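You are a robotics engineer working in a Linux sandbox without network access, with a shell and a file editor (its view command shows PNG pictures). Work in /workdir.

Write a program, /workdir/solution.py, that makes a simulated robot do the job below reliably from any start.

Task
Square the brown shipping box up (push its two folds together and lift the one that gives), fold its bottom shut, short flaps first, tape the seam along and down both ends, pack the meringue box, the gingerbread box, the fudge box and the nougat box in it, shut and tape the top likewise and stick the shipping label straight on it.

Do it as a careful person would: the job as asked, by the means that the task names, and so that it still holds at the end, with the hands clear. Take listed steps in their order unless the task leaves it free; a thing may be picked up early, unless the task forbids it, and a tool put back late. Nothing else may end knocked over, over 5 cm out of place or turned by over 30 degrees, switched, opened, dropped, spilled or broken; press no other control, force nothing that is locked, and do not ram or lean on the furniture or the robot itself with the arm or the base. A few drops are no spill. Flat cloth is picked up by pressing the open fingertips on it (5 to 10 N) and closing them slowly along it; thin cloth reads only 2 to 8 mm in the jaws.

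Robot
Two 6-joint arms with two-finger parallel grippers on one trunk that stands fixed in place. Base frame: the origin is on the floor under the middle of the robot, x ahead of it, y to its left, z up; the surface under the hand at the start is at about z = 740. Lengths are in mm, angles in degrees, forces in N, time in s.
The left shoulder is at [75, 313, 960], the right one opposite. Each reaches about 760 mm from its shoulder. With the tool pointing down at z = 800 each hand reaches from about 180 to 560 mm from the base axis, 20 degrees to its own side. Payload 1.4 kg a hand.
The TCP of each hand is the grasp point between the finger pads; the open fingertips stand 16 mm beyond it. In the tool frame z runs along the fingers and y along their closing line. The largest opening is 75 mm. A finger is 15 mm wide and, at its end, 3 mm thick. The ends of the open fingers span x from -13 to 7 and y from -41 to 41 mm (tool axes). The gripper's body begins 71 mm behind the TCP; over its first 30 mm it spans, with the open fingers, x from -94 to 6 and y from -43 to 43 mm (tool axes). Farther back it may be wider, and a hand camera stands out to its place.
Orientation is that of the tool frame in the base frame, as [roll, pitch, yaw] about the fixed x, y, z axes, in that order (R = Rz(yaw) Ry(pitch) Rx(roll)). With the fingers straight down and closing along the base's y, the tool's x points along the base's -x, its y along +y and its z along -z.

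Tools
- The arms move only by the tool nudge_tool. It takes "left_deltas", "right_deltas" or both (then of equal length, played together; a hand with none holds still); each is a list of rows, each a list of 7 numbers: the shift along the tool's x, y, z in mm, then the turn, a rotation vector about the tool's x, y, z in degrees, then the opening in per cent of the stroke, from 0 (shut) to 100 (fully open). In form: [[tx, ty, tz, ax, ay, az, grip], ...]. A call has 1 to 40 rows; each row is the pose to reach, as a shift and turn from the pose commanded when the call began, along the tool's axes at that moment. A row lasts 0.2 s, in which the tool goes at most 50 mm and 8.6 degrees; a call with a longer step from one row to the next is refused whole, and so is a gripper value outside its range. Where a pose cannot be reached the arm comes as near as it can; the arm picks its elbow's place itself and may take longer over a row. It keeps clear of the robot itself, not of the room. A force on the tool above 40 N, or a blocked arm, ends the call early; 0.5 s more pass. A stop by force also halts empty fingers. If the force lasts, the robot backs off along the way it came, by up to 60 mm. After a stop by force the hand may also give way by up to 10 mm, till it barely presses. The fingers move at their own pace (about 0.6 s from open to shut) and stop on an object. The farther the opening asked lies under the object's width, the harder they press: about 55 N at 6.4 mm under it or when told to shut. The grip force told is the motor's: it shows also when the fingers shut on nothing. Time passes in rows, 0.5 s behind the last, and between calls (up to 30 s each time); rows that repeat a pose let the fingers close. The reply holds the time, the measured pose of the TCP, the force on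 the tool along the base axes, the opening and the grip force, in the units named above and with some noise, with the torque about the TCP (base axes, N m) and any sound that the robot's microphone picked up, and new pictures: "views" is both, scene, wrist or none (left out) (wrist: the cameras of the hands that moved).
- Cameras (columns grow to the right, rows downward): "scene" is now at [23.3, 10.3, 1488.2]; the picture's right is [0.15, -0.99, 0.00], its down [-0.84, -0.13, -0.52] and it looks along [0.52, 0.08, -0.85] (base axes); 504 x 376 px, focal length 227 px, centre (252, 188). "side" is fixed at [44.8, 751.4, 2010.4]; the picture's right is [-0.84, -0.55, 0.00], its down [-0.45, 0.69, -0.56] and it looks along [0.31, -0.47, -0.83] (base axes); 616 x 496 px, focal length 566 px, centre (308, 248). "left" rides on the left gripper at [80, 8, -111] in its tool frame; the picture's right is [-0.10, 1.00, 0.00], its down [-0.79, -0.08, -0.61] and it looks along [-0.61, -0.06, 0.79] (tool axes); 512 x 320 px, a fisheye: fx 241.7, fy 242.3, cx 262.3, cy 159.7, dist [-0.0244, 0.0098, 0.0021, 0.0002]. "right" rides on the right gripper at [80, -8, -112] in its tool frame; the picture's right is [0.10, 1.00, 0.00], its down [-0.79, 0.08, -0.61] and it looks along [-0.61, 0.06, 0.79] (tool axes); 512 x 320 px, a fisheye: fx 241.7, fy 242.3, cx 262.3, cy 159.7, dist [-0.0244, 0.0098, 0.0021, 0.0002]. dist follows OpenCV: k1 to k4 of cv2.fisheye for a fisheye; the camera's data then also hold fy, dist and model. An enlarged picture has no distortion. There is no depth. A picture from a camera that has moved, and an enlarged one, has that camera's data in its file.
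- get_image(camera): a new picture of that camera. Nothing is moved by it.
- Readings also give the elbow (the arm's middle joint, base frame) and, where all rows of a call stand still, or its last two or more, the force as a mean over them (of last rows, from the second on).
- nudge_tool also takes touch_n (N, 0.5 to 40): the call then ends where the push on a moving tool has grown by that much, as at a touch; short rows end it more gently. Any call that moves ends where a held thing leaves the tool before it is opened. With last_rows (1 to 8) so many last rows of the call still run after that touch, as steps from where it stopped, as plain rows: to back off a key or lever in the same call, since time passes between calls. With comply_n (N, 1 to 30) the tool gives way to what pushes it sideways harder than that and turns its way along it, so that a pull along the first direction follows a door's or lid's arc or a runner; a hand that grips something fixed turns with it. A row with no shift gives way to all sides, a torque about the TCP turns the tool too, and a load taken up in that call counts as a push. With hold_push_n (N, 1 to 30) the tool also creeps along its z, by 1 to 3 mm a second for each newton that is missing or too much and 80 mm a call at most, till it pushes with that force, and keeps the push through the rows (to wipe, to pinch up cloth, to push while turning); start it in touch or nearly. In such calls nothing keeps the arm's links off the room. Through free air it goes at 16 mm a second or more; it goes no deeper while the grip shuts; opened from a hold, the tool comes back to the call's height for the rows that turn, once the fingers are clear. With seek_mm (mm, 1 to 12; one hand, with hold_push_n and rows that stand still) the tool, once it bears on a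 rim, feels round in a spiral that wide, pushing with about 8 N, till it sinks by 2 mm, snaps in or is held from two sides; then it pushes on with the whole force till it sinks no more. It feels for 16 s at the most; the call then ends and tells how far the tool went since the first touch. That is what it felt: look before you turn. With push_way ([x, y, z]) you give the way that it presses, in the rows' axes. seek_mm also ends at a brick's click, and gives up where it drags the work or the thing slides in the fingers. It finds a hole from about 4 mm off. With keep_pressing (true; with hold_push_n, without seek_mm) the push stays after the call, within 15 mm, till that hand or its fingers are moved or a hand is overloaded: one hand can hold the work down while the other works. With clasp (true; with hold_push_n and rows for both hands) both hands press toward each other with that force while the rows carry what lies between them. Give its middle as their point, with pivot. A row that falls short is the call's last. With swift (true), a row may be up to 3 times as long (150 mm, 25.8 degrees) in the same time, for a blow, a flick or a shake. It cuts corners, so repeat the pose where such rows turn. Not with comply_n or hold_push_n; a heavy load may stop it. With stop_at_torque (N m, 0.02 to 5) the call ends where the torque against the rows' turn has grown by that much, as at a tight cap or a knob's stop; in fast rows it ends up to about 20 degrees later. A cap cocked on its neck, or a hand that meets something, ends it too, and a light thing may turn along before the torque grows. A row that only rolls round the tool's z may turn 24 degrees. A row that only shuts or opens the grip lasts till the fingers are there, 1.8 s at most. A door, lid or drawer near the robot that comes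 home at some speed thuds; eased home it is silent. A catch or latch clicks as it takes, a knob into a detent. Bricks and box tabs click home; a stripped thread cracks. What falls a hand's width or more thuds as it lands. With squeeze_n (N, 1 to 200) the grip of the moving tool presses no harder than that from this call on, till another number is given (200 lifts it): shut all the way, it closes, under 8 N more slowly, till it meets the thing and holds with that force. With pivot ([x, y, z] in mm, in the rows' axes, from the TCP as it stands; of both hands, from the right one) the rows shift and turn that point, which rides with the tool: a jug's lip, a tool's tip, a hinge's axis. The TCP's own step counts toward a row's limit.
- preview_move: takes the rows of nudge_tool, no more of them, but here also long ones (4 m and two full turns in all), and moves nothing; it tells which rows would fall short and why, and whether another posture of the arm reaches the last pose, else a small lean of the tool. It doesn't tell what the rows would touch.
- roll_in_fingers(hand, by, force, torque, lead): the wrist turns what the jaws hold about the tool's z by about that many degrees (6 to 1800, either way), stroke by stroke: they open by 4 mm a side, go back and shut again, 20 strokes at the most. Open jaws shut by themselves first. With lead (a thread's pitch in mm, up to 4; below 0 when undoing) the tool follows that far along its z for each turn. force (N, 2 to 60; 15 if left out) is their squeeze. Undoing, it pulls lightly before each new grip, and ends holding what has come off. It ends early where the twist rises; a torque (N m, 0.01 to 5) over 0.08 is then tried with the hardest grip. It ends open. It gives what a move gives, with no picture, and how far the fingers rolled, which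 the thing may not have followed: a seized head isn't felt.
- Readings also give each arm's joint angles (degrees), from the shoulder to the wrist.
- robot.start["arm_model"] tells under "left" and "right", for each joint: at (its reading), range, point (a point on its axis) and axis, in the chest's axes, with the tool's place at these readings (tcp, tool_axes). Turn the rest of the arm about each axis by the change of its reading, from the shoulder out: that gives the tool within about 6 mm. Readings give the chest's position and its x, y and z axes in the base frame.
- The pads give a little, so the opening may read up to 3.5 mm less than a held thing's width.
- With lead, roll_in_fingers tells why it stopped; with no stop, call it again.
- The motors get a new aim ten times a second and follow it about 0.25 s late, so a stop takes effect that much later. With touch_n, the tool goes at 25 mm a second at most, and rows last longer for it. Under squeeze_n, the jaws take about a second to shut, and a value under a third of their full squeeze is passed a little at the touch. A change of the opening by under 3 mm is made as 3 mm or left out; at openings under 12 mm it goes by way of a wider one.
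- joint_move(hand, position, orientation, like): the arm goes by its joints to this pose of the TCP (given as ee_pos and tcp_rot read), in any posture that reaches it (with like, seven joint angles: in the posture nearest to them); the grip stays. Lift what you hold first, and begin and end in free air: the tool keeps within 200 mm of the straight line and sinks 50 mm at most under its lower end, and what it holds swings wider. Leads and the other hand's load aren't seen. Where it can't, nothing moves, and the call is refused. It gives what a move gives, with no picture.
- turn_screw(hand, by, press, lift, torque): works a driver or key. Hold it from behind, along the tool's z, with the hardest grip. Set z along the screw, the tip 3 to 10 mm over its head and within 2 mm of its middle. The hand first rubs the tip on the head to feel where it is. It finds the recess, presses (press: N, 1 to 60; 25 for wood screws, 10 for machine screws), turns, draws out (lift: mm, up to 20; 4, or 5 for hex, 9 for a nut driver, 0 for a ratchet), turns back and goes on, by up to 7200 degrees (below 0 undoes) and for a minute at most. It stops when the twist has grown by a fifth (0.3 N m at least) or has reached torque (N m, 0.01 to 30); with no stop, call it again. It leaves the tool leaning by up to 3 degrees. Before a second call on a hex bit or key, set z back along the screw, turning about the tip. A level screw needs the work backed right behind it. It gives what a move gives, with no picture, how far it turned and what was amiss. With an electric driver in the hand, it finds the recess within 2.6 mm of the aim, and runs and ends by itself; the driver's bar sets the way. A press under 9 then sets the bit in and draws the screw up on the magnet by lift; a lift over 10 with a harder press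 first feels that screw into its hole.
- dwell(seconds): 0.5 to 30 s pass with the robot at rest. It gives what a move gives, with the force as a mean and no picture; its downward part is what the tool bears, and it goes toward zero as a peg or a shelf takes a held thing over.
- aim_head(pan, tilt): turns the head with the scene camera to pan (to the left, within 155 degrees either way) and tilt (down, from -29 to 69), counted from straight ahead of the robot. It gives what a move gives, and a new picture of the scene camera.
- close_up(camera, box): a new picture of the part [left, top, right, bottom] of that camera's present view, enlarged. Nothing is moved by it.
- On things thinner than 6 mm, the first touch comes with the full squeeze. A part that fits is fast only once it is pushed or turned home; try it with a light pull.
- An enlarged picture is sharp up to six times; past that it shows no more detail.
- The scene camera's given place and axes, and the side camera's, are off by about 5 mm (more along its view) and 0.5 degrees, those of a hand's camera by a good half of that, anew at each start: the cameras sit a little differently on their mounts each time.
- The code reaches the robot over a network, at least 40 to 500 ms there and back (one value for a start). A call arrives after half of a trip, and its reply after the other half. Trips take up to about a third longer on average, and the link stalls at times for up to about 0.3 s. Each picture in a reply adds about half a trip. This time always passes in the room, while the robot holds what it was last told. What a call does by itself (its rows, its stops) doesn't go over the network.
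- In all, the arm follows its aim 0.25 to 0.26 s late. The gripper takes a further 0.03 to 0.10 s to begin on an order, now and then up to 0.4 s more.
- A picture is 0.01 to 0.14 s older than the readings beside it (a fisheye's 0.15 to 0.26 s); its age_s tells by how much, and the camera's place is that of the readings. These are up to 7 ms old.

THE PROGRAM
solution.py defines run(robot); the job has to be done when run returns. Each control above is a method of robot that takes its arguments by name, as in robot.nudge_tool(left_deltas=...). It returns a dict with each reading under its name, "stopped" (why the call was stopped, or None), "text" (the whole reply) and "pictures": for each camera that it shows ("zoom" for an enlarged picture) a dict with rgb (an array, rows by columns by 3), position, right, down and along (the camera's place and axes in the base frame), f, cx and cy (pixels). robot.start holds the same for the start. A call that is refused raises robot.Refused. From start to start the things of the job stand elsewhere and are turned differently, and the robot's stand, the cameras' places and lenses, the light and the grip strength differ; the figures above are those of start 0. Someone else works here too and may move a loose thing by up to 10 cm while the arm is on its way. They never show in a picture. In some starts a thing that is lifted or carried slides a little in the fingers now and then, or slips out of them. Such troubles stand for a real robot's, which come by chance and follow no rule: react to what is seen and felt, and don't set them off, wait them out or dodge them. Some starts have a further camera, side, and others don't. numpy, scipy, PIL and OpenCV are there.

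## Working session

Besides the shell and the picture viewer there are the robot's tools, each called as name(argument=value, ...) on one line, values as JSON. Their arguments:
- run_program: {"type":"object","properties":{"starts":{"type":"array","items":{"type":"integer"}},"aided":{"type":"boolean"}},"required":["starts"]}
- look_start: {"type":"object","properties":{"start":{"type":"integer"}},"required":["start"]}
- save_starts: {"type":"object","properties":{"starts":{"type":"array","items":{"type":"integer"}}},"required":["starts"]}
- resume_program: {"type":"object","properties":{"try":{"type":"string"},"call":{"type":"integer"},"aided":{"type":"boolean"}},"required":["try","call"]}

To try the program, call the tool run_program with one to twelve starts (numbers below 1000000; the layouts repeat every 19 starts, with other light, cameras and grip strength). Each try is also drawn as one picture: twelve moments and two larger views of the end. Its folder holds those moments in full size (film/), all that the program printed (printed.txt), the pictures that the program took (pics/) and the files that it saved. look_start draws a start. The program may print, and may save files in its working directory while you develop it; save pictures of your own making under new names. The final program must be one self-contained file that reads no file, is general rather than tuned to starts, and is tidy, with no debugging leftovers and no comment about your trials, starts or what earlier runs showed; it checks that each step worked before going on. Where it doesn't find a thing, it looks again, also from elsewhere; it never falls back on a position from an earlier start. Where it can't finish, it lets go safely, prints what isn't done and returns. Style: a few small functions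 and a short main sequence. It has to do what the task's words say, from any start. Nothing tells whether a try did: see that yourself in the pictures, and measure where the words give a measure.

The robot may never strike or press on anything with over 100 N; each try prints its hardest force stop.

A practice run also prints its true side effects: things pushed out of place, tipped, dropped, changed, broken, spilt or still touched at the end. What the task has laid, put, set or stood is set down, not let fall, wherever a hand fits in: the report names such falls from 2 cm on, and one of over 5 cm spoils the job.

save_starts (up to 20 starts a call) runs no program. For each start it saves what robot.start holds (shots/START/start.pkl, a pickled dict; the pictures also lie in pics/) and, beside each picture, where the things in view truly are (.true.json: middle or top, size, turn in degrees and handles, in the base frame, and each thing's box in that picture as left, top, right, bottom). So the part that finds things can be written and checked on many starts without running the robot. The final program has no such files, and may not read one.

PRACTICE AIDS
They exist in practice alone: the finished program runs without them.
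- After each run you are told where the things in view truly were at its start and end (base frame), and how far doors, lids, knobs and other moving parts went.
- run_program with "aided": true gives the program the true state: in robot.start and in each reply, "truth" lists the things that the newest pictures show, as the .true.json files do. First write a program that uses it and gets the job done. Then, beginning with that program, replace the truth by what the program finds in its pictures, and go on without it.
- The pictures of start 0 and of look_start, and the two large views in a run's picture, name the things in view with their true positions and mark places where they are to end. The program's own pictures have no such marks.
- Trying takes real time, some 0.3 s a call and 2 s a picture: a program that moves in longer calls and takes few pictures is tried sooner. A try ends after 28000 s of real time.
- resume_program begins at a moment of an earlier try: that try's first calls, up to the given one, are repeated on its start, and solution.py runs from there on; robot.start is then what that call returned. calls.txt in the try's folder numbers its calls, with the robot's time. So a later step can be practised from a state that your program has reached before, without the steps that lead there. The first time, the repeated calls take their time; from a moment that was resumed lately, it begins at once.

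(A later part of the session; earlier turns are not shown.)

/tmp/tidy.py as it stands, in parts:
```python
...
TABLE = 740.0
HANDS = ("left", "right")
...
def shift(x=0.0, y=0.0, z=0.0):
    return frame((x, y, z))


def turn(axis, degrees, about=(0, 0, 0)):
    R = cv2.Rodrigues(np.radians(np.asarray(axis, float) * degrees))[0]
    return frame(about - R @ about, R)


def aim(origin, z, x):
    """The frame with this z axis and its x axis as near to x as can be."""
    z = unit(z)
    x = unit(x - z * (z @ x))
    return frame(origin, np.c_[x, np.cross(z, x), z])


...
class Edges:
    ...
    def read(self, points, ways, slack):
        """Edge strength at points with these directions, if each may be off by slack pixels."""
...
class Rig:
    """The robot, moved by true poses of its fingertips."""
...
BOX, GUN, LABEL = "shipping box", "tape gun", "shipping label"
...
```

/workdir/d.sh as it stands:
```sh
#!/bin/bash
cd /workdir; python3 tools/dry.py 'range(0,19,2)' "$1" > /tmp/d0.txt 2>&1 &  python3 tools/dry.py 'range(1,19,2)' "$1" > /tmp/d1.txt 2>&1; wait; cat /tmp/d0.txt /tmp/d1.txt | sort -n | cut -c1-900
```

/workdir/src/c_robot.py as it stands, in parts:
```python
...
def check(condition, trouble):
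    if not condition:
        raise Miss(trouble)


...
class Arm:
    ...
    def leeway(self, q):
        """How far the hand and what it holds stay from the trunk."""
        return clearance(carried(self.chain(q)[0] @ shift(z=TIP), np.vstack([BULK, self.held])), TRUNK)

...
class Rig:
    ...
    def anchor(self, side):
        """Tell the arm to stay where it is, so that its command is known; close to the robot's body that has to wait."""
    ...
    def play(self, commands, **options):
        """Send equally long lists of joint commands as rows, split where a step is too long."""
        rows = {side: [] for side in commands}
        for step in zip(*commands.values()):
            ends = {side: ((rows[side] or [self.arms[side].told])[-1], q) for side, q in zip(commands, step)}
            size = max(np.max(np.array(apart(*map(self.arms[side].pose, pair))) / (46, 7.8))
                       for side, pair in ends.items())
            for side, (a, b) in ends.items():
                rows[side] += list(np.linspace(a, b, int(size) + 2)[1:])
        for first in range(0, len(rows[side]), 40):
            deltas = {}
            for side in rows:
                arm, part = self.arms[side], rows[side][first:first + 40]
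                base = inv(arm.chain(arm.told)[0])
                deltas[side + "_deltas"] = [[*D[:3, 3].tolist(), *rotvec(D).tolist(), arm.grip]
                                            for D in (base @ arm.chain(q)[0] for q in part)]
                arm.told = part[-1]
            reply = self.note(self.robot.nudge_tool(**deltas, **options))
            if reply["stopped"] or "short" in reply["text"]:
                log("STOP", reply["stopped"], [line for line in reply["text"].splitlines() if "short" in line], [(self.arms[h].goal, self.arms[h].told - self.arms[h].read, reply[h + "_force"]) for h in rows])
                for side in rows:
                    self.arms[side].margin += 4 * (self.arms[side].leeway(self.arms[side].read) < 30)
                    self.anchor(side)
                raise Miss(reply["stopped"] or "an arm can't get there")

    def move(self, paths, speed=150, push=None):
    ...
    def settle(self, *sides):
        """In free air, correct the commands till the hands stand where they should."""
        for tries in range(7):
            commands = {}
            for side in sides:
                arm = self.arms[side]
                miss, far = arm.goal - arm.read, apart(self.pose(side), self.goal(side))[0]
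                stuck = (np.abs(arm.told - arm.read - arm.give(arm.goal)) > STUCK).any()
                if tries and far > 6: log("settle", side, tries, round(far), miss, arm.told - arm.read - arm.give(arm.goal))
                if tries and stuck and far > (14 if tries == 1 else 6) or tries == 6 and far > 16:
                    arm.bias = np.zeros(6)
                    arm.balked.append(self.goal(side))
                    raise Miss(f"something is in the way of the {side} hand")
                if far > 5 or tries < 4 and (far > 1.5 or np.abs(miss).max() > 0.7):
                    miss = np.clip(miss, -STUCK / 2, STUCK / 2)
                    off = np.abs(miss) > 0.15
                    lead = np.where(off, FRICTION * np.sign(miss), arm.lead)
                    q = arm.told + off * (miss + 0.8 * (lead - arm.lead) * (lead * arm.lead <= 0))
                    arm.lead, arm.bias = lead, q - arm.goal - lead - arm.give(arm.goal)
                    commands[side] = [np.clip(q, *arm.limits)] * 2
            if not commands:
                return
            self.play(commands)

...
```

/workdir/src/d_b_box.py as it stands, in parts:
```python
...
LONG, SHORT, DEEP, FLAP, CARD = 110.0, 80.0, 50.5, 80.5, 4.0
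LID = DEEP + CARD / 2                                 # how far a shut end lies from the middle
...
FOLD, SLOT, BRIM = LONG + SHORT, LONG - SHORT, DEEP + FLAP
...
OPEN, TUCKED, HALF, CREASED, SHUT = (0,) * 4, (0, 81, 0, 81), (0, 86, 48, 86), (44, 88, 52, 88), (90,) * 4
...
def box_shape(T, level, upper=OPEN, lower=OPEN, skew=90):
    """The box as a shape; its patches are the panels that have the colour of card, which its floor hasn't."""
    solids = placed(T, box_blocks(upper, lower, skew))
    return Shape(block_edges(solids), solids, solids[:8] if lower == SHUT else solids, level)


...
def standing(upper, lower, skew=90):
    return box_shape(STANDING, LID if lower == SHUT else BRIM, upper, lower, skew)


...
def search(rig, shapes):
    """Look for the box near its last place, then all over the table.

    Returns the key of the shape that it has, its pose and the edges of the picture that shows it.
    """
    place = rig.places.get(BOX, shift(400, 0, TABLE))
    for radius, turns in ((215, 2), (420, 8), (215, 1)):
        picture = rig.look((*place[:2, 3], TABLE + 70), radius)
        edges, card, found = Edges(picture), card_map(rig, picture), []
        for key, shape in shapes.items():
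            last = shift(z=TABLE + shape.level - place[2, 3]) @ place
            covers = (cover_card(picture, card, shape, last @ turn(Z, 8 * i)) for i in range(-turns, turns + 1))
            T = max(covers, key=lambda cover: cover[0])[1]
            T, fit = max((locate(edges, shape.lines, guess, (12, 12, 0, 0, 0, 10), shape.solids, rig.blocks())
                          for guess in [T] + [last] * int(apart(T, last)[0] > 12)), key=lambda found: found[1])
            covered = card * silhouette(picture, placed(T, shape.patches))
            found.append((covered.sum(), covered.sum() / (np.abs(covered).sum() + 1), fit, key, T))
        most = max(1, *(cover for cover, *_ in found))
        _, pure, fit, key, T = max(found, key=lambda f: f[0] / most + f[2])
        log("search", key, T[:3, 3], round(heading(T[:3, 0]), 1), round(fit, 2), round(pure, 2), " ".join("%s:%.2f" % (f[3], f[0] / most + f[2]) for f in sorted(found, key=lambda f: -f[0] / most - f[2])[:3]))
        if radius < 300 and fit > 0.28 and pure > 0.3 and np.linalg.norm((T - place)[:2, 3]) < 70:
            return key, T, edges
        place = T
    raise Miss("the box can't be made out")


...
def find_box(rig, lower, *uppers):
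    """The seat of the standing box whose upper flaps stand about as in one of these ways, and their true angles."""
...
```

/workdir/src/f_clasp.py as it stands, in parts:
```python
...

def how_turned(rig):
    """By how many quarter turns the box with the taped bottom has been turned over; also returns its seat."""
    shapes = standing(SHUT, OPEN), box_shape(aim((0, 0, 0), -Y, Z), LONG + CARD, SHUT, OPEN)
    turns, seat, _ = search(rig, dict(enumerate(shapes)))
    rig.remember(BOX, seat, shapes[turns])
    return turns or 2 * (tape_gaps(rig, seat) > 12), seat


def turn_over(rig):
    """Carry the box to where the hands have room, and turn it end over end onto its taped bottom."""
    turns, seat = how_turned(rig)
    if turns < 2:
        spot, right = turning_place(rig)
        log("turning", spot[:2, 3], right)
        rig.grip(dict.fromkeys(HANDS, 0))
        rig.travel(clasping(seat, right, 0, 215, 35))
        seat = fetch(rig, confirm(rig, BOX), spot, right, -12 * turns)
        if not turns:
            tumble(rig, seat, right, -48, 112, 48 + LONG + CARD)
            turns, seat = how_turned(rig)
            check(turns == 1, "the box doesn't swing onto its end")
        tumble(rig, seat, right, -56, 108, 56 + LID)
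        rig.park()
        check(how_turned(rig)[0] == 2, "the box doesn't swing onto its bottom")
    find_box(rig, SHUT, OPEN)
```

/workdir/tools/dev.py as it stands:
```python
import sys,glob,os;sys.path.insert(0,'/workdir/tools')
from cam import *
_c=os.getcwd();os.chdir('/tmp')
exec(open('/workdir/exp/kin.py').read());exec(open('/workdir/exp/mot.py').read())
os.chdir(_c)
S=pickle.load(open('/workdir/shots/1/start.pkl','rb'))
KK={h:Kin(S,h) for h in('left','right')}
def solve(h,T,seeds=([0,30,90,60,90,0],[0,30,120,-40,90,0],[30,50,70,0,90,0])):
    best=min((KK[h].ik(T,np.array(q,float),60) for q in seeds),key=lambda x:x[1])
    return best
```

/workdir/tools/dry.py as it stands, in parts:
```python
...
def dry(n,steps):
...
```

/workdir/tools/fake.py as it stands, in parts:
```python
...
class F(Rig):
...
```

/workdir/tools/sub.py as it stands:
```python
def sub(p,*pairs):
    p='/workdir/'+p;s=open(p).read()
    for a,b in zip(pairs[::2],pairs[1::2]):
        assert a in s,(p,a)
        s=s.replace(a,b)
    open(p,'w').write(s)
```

View /workdir/view/k1.png

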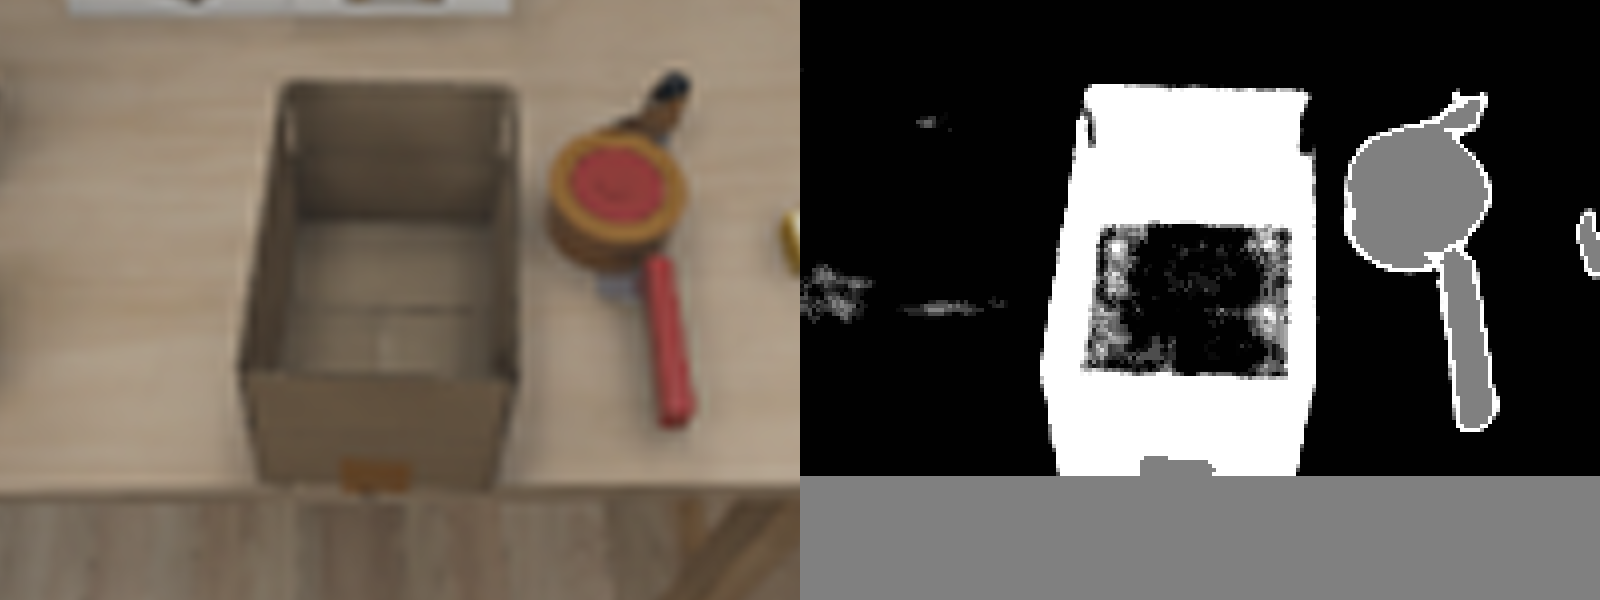

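```bash
cd /workdir; python3 - <<'E'
exec(open('/workdir/tools/sub.py').read())
sub('src/c_robot.py','''                    self.arms[side].margin += 4 * (self.arms[side].leeway(self.arms[side].read) < 30)
                    self.anchor(side)
''','''                    self.arms[side].margin += 4 * (self.arms[side].leeway(self.arms[side].read) < 30)
                for side in HANDS if reply["stopped"] else rows:    # a stop may reset the idle arm's command too
                    self.anchor(side)
''')
sub('src/c_robot.py','''                    arm.bias = np.zeros(6)
                    arm.balked''','''                    arm.bias, arm.adrift = np.zeros(6), True
                    arm.balked''')
sub('src/f_clasp.py','''def how_turned(rig):
    """By how many quarter turns the box with the taped bottom has been turned over; also returns its seat."""
    shapes = standing(SHUT, OPEN), box_shape(aim((0, 0, 0), -Y, Z), LONG + CARD, SHUT, OPEN)
    turns, seat, _ = search(rig, dict(enumerate(shapes)))
''','''def how_turned(rig, most=2):
    """By how many quarter turns the box with the taped bottom has been turned over; also returns its seat.

    It is sought as it looks after up to most turns; whether its tape shows tells two turns from none.
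    """
    shapes = standing(SHUT, OPEN), box_shape(aim((0, 0, 0), -Y, Z), LONG + CARD, SHUT, OPEN), standing(OPEN, SHUT)
    turns, seat, _ = search(rig, dict(enumerate(shapes[:most + 1])))
    if turns == 2:
        turns, seat = 0, shift(z=BRIM - LID) @ seat
''')
sub('src/f_clasp.py','''            turns, seat = how_turned(rig)
            check(turns == 1''','''            turns, seat = how_turned(rig, 1)
            check(turns == 1''')
sub('src/d_b_box.py','pure > 0.3 and','pure > 0.3 - 0.04 * rig.tries and')
sub('tools/dry.py','def how_turned(rig):','def how_turned(rig,*a):')
E
python3 tools/strip.py /tmp/tidy.py; python3 tools/lint.py /tmp/tidy.py; diff exp/solution_E.py /tmp/tidy.py; grep -n DEADLINE exp/dev.py
cat > /tmp/k2.py <<'E'
src=open('/tmp/k1.py').read().split("    three=")[0]+'''
    g=F(full,[zoom]);g.places[BOX]=shift(411,-8,TABLE+BRIM)@turn(Z,85)
    if name=='big': t,s=how_turned(g);print(t,s[:3,3]);print(find_box(g,SHUT,OPEN)[1])
'''
exec(src)
E
python3 /tmp/k2.py; tail -5 /tmp/tidy.py; head -20 /tmp/tidy.py
```

```text
undefined set()
spot unused {'score'}
508a509
>                 for side in HANDS if reply["stopped"] else rows:    # a stop may reset the idle arm's command too
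673c674
<                     arm.bias = np.zeros(6)
---
>                     arm.bias, arm.adrift = np.zeros(6), True
1029c1030
<         if radius < 300 and fit > 0.28 and pure > 0.3 and np.linalg.norm((T - place)[:2, 3]) < 70:
---
>         if radius < 300 and fit > 0.28 and pure > 0.3 - 0.04 * rig.tries and np.linalg.norm((T - place)[:2, 3]) < 70:
1326,1329c1327,1335
< def how_turned(rig):
<     """By how many quarter turns the box with the taped bottom has been turned over; also returns its seat."""
<     shapes = standing(SHUT, OPEN), box_shape(aim((0, 0, 0), -Y, Z), LONG + CARD, SHUT, OPEN)
<     turns, seat, _ = search(rig, dict(enumerate(shapes)))
---
> def how_turned(rig, most=2):
>     """By how many quarter turns the box with the taped bottom has been turned over; also returns its seat.
> 
>     It is sought as it looks after up to most turns; whether its tape shows tells two turns from none.
>     """
>     shapes = standing(SHUT, OPEN), box_shape(aim((0, 0, 0), -Y, Z), LONG + CARD, SHUT, OPEN), standing(OPEN, SHUT)
>     turns, seat, _ = search(rig, dict(enumerate(shapes[:most + 1])))
>     if turns == 2:
>         turns, seat = 0, shift(z=BRIM - LID) @ seat
1344c1350
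<             turns, seat = how_turned(rig)
---
>             turns, seat = how_turned(rig, 1)
51:    if i is not None and _time.time()>DEADLINE: log('DEADLINE');raise SystemExit
tile [ 0.1 -0.1  4.9]
big [ 0.1 -0.2  4.7]
    search 2 [412.3  -2.7 792.5] 85.5 0.38 0.44 2:1.38 0:0.71 1:0.53
    tape [127.   2.  70.  44. -76.  60.   7.   3.   2.  64. 126. 108.  87.   0.   1.   1.   1.   0.  -1.  14.  14.   0.  -0.   1.]
2 [412.3  -2.7 871. ]
    search (0, 0, 0, 0) [412.2  -2.7 792.5] 85.6 0.38 0.45 (0, 0, 0, 0):1.38
    flaps (6, 0, 0, 0) [413.6  -1.1 792.5] 85.7
(6, 0, 0, 0)
        if trouble:
            attempt(rig, empty_hands)
            print(f"Stopped, because {trouble}. Not done:", "; ".join(name for name, *_ in STEPS[i:]))
            return
    print("The box is packed, taped and labelled.")
"""Square up, tape, pack, close and label a shipping box with two soft arms."""
from collections import namedtuple
from contextlib import suppress

import cv2
import numpy as np
from scipy.optimize import least_squares
from scipy.spatial.transform import Rotation

TABLE = 740.0
HANDS = ("left", "right")
X, Y, Z = np.eye(3)
CORNERS = np.array([(x, y, z) for x in (-1, 1) for y in (-1, 1) for z in (-1, 1)])


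# ---------------------------------------------------------------- geometry

def unit(v):
    return np.asarray(v, float) / np.linalg.norm(v, axis=-1, keepdims=True)
```

```bash
cd /workdir; cp /tmp/tidy.py exp/solution_F.py; rm -rf src_F; cp -r src src_F; cp /tmp/tidy.py solution.py; cat >> solution.py <<'E'


import time as _time
_T0, _note = _time.time(), Rig.note


def _guarded(self, reply):
    if _time.time() - _T0 > 50 * 60:
        raise RuntimeError("practice time limit")
    return _note(self, reply)


Rig.note = _guarded
E
python3 -c "import solution; print(len(solution.STEPS))"
```

```text
19
```

run_program(starts=[761,763,766,767], aided=false)

```text
start 761: the program ran to its end; ended at 2438 s after 1201 calls; force stops 0; side effects: none; picture: runs/119_start761/film.png
truly, at the start (base frame, mm): meringue box middle [409.0, 337.0, 761.0], turned -169.0 degrees; brown shipping box inside top [433.0, 180.0, 823.0], turned -90.0 degrees; gingerbread box middle [401.0, 509.0, 757.0], turned -46.0 degrees; fudge box middle [491.0, -370.0, 755.0], turned 93.0 degrees; nougat box middle [379.0, -408.0, 754.0], turned 131.0 degrees; shipping label middle [583.0, 400.0, 815.0], turned -90.0 degrees; brown shipping box left bottom flap middle [391.0, 210.0, 748.0], turned to 0.0 degrees (shut 90.0, open 0.0); brown shipping box front bottom flap middle [387.0, 180.0, 742.0], turned to 0.0 degrees (shut 90.0, open 0.0); short toadstool stem middle [448.0, -570.0, 777.0], turned -90.0 degrees; brown shipping box left wall middle [478.0, 210.0, 748.0], turned to 2.0 degrees (shut 90.0, open 0.0); brown shipping box back bottom flap middle [387.0, 20.0, 751.0], turned to 0.0 degrees (shut 90.0, open 0.0); tall toadstool stem middle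 [498.0, -620.0, 788.0], turned -90.0 degrees; chocolate fir middle [548.0, -570.0, 795.0], turned -90.0 degrees; brown shipping box left top flap middle [565.0, 210.0, 748.0], turned to 0.0 degrees (shut 90.0, open 0.0); red tape gun middle [487.0, -203.0, 769.0], turned -2.0 degrees; brown shipping box right bottom flap middle [391.0, -10.0, 745.0], turned to -0.0 degrees (shut 90.0, open 0.0)
truly, at the end (base frame, mm): brown shipping box middle [416.0, -68.0, 792.0], turned 156.0 degrees; meringue box middle [505.0, 19.0, 768.0], turned 153.0 degrees; brown shipping box inside top [449.0, 6.0, 748.0], turned 156.0 degrees; gingerbread box middle [475.0, -44.0, 764.0], turned -26.0 degrees; fudge box middle [382.0, 3.0, 762.0], turned -27.0 degrees; nougat box middle [402.0, 70.0, 761.0], turned -23.0 degrees; shipping label middle [468.0, 43.0, 845.0], turned -115.0 degrees; short toadstool stem middle [448.0, -570.0, 777.0], turned -90.0 degrees; short toadstool stem middle [448.0, -670.0, 777.0], turned -90.0 degrees; tall toadstool stem middle [498.0, -620.0, 788.0], turned -90.0 degrees; chocolate fir middle [548.0, -570.0, 795.0], turned -90.0 degrees; chocolate fir middle [548.0, -620.0, 795.0], turned -90.0 degrees; drying block middle [523.0, -645.0, 754.0], turned -90.0 degrees; chocolate fir middle [548.0, -670.0, 795.0], turned -90.0 degrees; cake pillar middle [598.0, -570.0, 801.0], turned -90.0 degrees; cake pillar middle [598.0, -620.0, 801.0], turned -90.0 degrees
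truly, parts that move: brown shipping box left bottom flap turns from 90 (shut) to 0 (open) degrees: 0 at the start, 0 to 133.3 on the way, 89.7 at the end; brown shipping box front bottom flap turns from 90 (shut) to 0 (open) degrees: 0 at the start, -0.9 to 90.3 on the way, 90 at the end; brown shipping box left wall turns from 90 (shut) to 0 (open) degrees: 2 at the start, 2 to 135 on the way, 87.6 at the end; brown shipping box back bottom flap turns from 90 (shut) to 0 (open) degrees: 0 at the start, -2 to 90.3 on the way, 90 at the end; brown shipping box left top flap turns from 90 (shut) to 0 (open) degrees: 0 at the start, -1.5 to 127.2 on the way, 89.9 at the end; brown shipping box right bottom flap turns from 90 (shut) to 0 (open) degrees: -0 at the start, -0 to 129.4 on the way, 89.7 at the end; brown shipping box back wall turns from 90 (shut) to 0 (open) degrees: 178 at the start, 45 to 178 on the way, 92.4 at the end; brown shipping box right wall turns from 90 (shut) to 0 (open) degrees: 2 at the start, 2 to 135 on the way, 87.6 at the end
Trouble at 2215 s: an arm can't get there.
The box is packed, taped and labelled.

start 763: the program ran to its end; ended at 456 s after 265 calls; force stops 0; side effects: none; picture: runs/119_start763/film.png
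truly, at the start (base frame, mm): meringue box middle [302.0, 275.0, 761.0], turned 10.0 degrees; brown shipping box inside top [385.0, 45.0, 823.0], turned -79.0 degrees; gingerbread box middle [361.0, 407.0, 757.0], turned -25.0 degrees; fudge box middle [290.0, -525.0, 755.0], turned 150.0 degrees; nougat box middle [456.0, -473.0, 754.0], turned -48.0 degrees; shipping label middle [482.0, 305.0, 815.0], turned -97.0 degrees; brown shipping box left bottom flap middle [337.0, 67.0, 748.0], turned to 0.0 degrees (shut 90.0, open 0.0); brown shipping box front bottom flap middle [339.0, 36.0, 742.0], turned to 0.0 degrees (shut 90.0, open 0.0); brown shipping box left wall middle [423.0, 83.0, 748.0], turned to 2.0 degrees (shut 90.0, open 0.0); red tape gun middle [416.0, -323.0, 769.0], turned 5.0 degrees; brown shipping box left top flap middle [509.0, 100.0, 748.0], turned to 0.0 degrees (shut 90.0, open 0.0); brown shipping box front top flap middle [518.0, 71.0, 742.0], turned to 0.0 degrees (shut 90.0, open 0.0); label feeder middle [508.0, 302.0, 777.0], turned -97.0 degrees; brown shipping box back bottom flap middle [369.0, -121.0, 751.0], turned to 0.0 degrees (shut 90.0, open 0.0); short toadstool stem middle [348.0, -720.0, 777.0], turned -90.0 degrees; brown shipping box back wall middle [459.0, -103.0, 751.0], turned to 178.0 degrees (shut 90.0, open 0.0)
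truly, at the end (base frame, mm): meringue box middle [302.0, 275.0, 761.0], turned 10.0 degrees; brown shipping box inside top [385.0, 45.0, 823.0], turned -79.0 degrees; gingerbread box middle [361.0, 407.0, 757.0], turned -25.0 degrees; fudge box middle [290.0, -525.0, 755.0], turned 150.0 degrees; nougat box middle [456.0, -473.0, 754.0], turned -48.0 degrees; shipping label middle [482.0, 305.0, 815.0], turned -97.0 degrees; red tape gun middle [416.0, -323.0, 769.0], turned 5.0 degrees; short toadstool stem middle [348.0, -720.0, 777.0], turned -90.0 degrees; chocolate fir middle [448.0, -720.0, 795.0], turned -90.0 degrees; label feeder middle [508.0, 302.0, 777.0], turned -97.0 degrees; tall toadstool stem middle [398.0, -770.0, 788.0], turned -90.0 degrees; cake pillar middle [498.0, -720.0, 801.0], turned -90.0 degrees; chocolate fir middle [448.0, -770.0, 795.0], turned -90.0 degrees; brown shipping box right bottom flap middle [379.0, -150.0, 745.0], turned to -0.0 degrees (shut 90.0, open 0.0); cake pillar middle [498.0, -770.0, 801.0], turned -90.0 degrees; brown shipping box back bottom flap middle [369.0, -121.0, 751.0], turned to 0.0 degrees (shut 90.0, open 0.0)
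truly, parts that move: brown shipping box left bottom flap turns from 90 (shut) to 0 (open) degrees: 0 at the start, 0 to 0 on the way, 0 at the end; brown shipping box front bottom flap turns from 90 (shut) to 0 (open) degrees: 0 at the start, 0 to 0 on the way, 0 at the end; brown shipping box left wall turns from 90 (shut) to 0 (open) degrees: 2 at the start, 2 to 2 on the way, 2 at the end; brown shipping box left top flap turns from 90 (shut) to 0 (open) degrees: 0 at the start, 0 to 0 on the way, 0 at the end; brown shipping box front top flap turns from 90 (shut) to 0 (open) degrees: 0 at the start, 0 to 0 on the way, 0 at the end; brown shipping box back bottom flap turns from 90 (shut) to 0 (open) degrees: 0 at the start, 0 to 0 on the way, 0 at the end; brown shipping box back wall turns from 90 (shut) to 0 (open) degrees: 178 at the start, 178 to 178 on the way, 178 at the end; brown shipping box right bottom flap turns from 90 (shut) to 0 (open) degrees: -0 at the start, -0 to -0 on the way, -0 at the end
Trouble at 69 s: the left fingertips can't be made out.
Trouble at 124 s: the left fingertips can't be made out.
Trouble at 180 s: the left fingertips can't be made out.
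Trouble at 235 s: the left fingertips can't be made out.
Trouble at 290 s: the left fingertips can't be made out.
Trouble at 346 s: the left fingertips can't be made out.
Trouble at 401 s: the left fingertips can't be made out.
Trouble at 456 s: the left fingertips can't be made out.
Stopped, because the left fingertips can't be made out. Not done: calibrate the left arm; calibrate the right arm; square the box up; stand it bottom up; fold the bottom's short flaps; fold the bottom's long flaps; tape the bottom; put the tape gun back; turn the box over; pack the meringue box; pack the gingerbread box; pack the fudge box; pack the nougat box; fold the top's short flaps; fold the top's long flaps; tape the top; put the tape gun back; stick the label on

start 766: the program ran to its end; ended at 2519 s after 1209 calls; force stops 0; side effects: none; picture: runs/119_start766/film.png
truly, at the start (base frame, mm): meringue box middle [255.0, 170.0, 761.0], turned -59.0 degrees; brown shipping box inside top [358.0, -22.0, 823.0], turned -119.0 degrees; gingerbread box middle [362.0, 192.0, 757.0], turned -64.0 degrees; fudge box middle [275.0, -572.0, 755.0], turned 156.0 degrees; nougat box middle [467.0, -554.0, 754.0], turned -60.0 degrees; shipping label middle [535.0, 182.0, 815.0], turned -105.0 degrees; brown shipping box back wall middle [320.0, -183.0, 751.0], turned to 178.0 degrees (shut 90.0, open 0.0); brown shipping box right wall middle [305.0, -210.0, 745.0], turned to 2.0 degrees (shut 90.0, open 0.0); brown shipping box back top flap middle [400.0, -227.0, 751.0], turned to 0.0 degrees (shut 90.0, open 0.0); brown shipping box left bottom flap middle [335.0, 26.0, 748.0], turned to 0.0 degrees (shut 90.0, open 0.0); brown shipping box right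 top flap middle [382.0, -252.0, 745.0], turned to -0.0 degrees (shut 90.0, open 0.0); brown shipping box front bottom flap middle [317.0, 1.0, 742.0], turned to 0.0 degrees (shut 90.0, open 0.0); brown shipping box back bottom flap middle [240.0, -139.0, 751.0], turned to 0.0 degrees (shut 90.0, open 0.0); brown shipping box left wall middle [412.0, -17.0, 748.0], turned to 2.0 degrees (shut 90.0, open 0.0); red tape gun middle [476.0, -370.0, 769.0], turned 16.0 degrees; brown shipping box front top flap middle [477.0, -87.0, 742.0], turned to 0.0 degrees (shut 90.0, open 0.0)
truly, at the end (base frame, mm): brown shipping box middle [404.0, -114.0, 792.0], turned 155.0 degrees; meringue box middle [499.0, -25.0, 768.0], turned -30.0 degrees; brown shipping box inside top [438.0, -39.0, 748.0], turned 155.0 degrees; gingerbread box middle [469.0, -94.0, 764.0], turned -25.0 degrees; fudge box middle [367.0, -45.0, 762.0], turned -25.0 degrees; nougat box middle [408.0, 21.0, 761.0], turned 155.0 degrees; shipping label middle [456.0, -1.0, 845.0], turned -115.0 degrees; red tape gun middle [485.0, -371.0, 769.0], turned 18.0 degrees; short toadstool stem middle [348.0, -770.0, 777.0], turned -90.0 degrees; chocolate fir middle [448.0, -770.0, 795.0], turned -90.0 degrees; tall toadstool stem middle [398.0, -820.0, 788.0], turned -90.0 degrees; cake pillar middle [498.0, -770.0, 801.0], turned -90.0 degrees
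truly, parts that move: brown shipping box back wall turns from 90 (shut) to 0 (open) degrees: 178 at the start, 45 to 178 on the way, 92.4 at the end; brown shipping box right wall turns from 90 (shut) to 0 (open) degrees: 2 at the start, 2 to 135 on the way, 87.6 at the end; brown shipping box back top flap turns from 90 (shut) to 0 (open) degrees: 0 at the start, -0.6 to 90.3 on the way, 90.2 at the end; brown shipping box left bottom flap turns from 90 (shut) to 0 (open) degrees: 0 at the start, 0 to 127.6 on the way, 89.7 at the end; brown shipping box right top flap turns from 90 (shut) to 0 (open) degrees: -0 at the start, -2.9 to 133.3 on the way, 89.9 at the end; brown shipping box front bottom flap turns from 90 (shut) to 0 (open) degrees: 0 at the start, -1.5 to 90.3 on the way, 90 at the end; brown shipping box back bottom flap turns from 90 (shut) to 0 (open) degrees: 0 at the start, -1.8 to 90.3 on the way, 90 at the end; brown shipping box left wall turns from 90 (shut) to 0 (open) degrees: 2 at the start, 2 to 135 on the way, 87.6 at the end
Trouble at 1573 s: stopped in row 5 (right hand): the held thing left the tool; the commanded pose is now the measured one.
The box is packed, taped and labelled.

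start 767: the program ran to its end; ended at 3252 s after 1377 calls; force stops 0; side effects: none; picture: runs/119_start767/film.png
truly, at the start (base frame, mm): meringue box middle [358.0, 310.0, 761.0], turned -98.0 degrees; brown shipping box inside top [488.0, 192.0, 823.0], turned -103.0 degrees; gingerbread box middle [444.0, 474.0, 757.0], turned 68.0 degrees; fudge box middle [325.0, -419.0, 755.0], turned 121.0 degrees; nougat box middle [454.0, -434.0, 754.0], turned 166.0 degrees; shipping label middle [564.0, 388.0, 815.0], turned -98.0 degrees; brown shipping box left bottom flap middle [453.0, 231.0, 748.0], turned to 0.0 degrees (shut 90.0, open 0.0); brown shipping box front bottom flap middle [442.0, 202.0, 742.0], turned to 0.0 degrees (shut 90.0, open 0.0); brown shipping box back bottom flap middle [408.0, 46.0, 751.0], turned to 0.0 degrees (shut 90.0, open 0.0); short toadstool stem middle [398.0, -620.0, 777.0], turned -90.0 degrees; brown shipping box left wall middle [538.0, 212.0, 748.0], turned to 2.0 degrees (shut 90.0, open 0.0); brown shipping box right bottom flap middle [405.0, 16.0, 745.0], turned to -0.0 degrees (shut 90.0, open 0.0); chocolate fir middle [498.0, -620.0, 795.0], turned -90.0 degrees; brown shipping box back wall middle [497.0, 26.0, 751.0], turned to 178.0 degrees (shut 90.0, open 0.0); tall toadstool stem middle [448.0, -670.0, 788.0], turned -90.0 degrees; red tape gun middle [470.0, -204.0, 769.0], turned 18.0 degrees
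truly, at the end (base frame, mm): brown shipping box middle [408.0, -52.0, 792.0], turned 156.0 degrees; meringue box middle [506.0, 35.0, 768.0], turned 156.0 degrees; brown shipping box inside top [441.0, 23.0, 748.0], turned 156.0 degrees; gingerbread box middle [477.0, -30.0, 764.0], turned -22.0 degrees; fudge box middle [368.0, 16.0, 762.0], turned -24.0 degrees; nougat box middle [397.0, 88.0, 761.0], turned -25.0 degrees; shipping label middle [461.0, 61.0, 845.0], turned -114.0 degrees; short toadstool stem middle [398.0, -620.0, 777.0], turned -90.0 degrees; tall toadstool stem middle [448.0, -670.0, 788.0], turned -90.0 degrees; chocolate fir middle [498.0, -620.0, 795.0], turned -90.0 degrees; short toadstool stem middle [398.0, -720.0, 777.0], turned -90.0 degrees; chocolate fir middle [498.0, -670.0, 795.0], turned -90.0 degrees; cake pillar middle [548.0, -620.0, 801.0], turned -90.0 degrees; drying block middle [473.0, -695.0, 754.0], turned -90.0 degrees; chocolate fir middle [498.0, -720.0, 795.0], turned -90.0 degrees; cake pillar middle [548.0, -670.0, 801.0], turned -90.0 degrees
truly, parts that move: brown shipping box left bottom flap turns from 90 (shut) to 0 (open) degrees: 0 at the start, 0 to 133.5 on the way, 89.7 at the end; brown shipping box front bottom flap turns from 90 (shut) to 0 (open) degrees: 0 at the start, -0.7 to 90.3 on the way, 90 at the end; brown shipping box back bottom flap turns from 90 (shut) to 0 (open) degrees: 0 at the start, -1.9 to 90.3 on the way, 90 at the end; brown shipping box left wall turns from 90 (shut) to 0 (open) degrees: 2 at the start, 2 to 135 on the way, 88 at the end; brown shipping box right bottom flap turns from 90 (shut) to 0 (open) degrees: -0 at the start, -0 to 130.1 on the way, 89.7 at the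 end; brown shipping box back wall turns from 90 (shut) to 0 (open) degrees: 178 at the start, 45 to 178 on the way, 92 at the end; brown shipping box right wall turns from 90 (shut) to 0 (open) degrees: 2 at the start, 2 to 135 on the way, 88 at the end; brown shipping box back top flap turns from 90 (shut) to 0 (open) degrees: 0 at the start, -0.4 to 90.3 on the way, 90.3 at the end
Trouble at 290 s: the box slides from under the left hand.
Trouble at 446 s: the box slides from under the left hand.
Trouble at 2669 s: a finger has missed its flap.
The box is packed, taped and labelled.
```

```bash
cd /workdir; cp exp/solution_F.py solution.py; tail -3 solution.py
```

```text
            print(f"Stopped, because {trouble}. Not done:", "; ".join(name for name, *_ in STEPS[i:]))
            return
    print("The box is packed, taped and labelled.")
```

```bash
cd /workdir; timeout 15 python3 - <<'E'
import cv2,glob,numpy as np
t=[]
for r in ['118_start%d'%n for n in (576,578,579,580,581,582,587)]+['119_start%d'%n for n in (761,766,767)]:
    im=cv2.resize(cv2.imread(f'runs/{r}/film.png')[455:555,1060:1185],(300,240),interpolation=cv2.INTER_CUBIC);cv2.putText(im,r[-3:],(4,20),0,.7,(0,255,255),2);t.append(im)
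z=sorted(glob.glob('runs/119_start763/pics/*_zoom.png'),key=lambda f:int(f.split('/')[-1].split('_')[0]))[-10:]
t+=[cv2.resize(cv2.imread(f),(300,240)) for f in z]
t+=[t[0]*0]*(20-len(t))
cv2.imwrite('view/end.png',np.vstack([np.hstack(t[i:i+5]) for i in range(0,20,5)]))
E
cmp solution.py exp/solution_F.py
```

```text
(no output)
```

View /workdir/view/end.png

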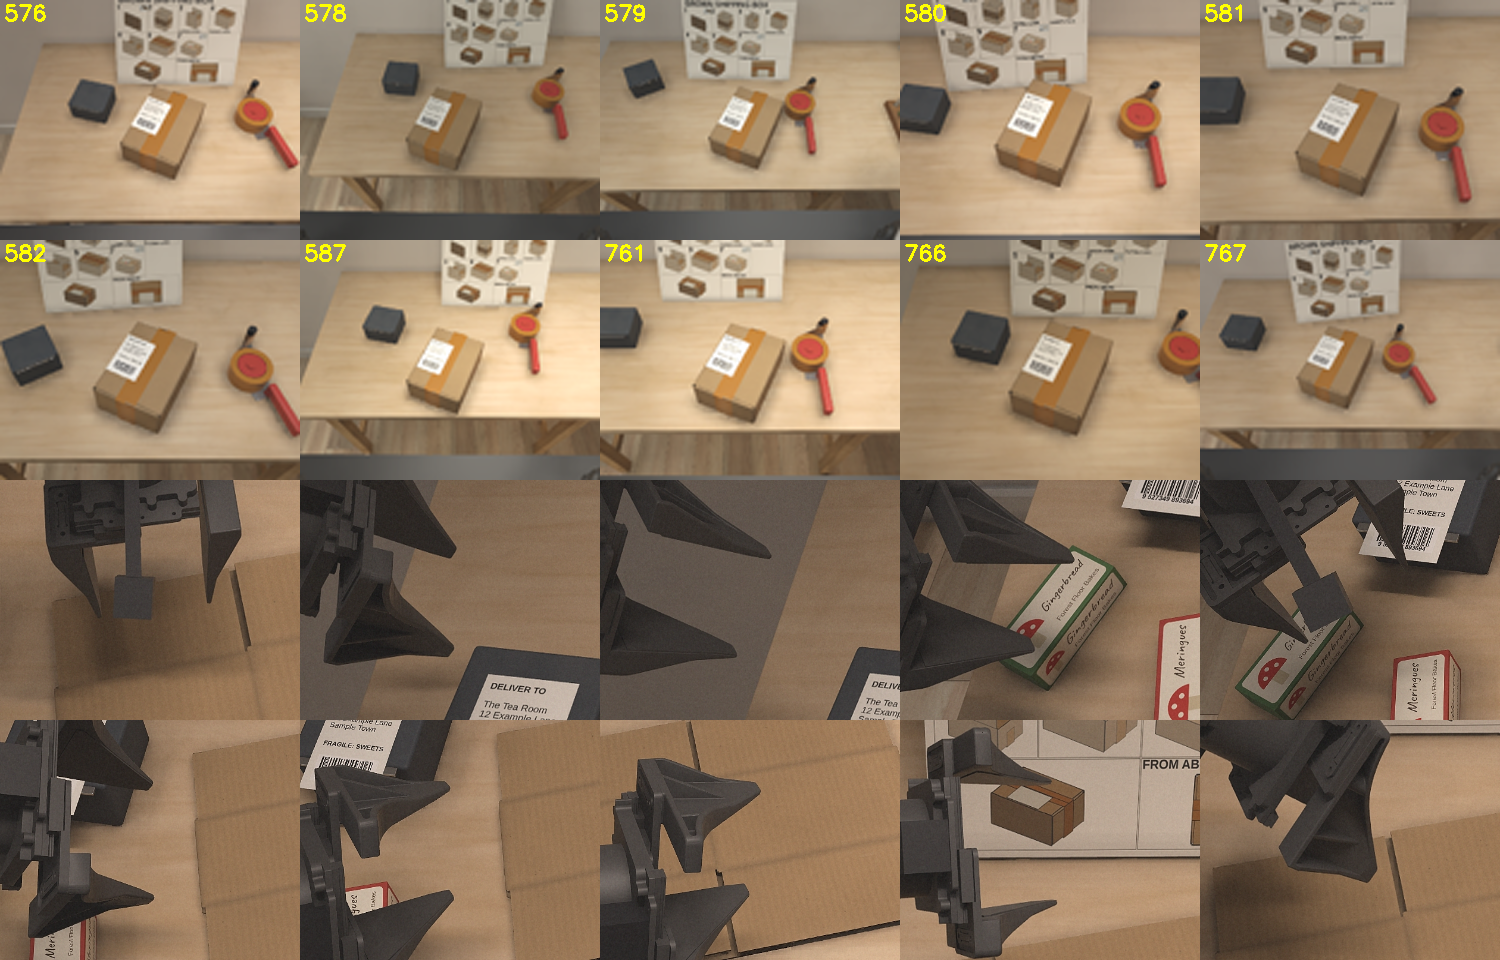

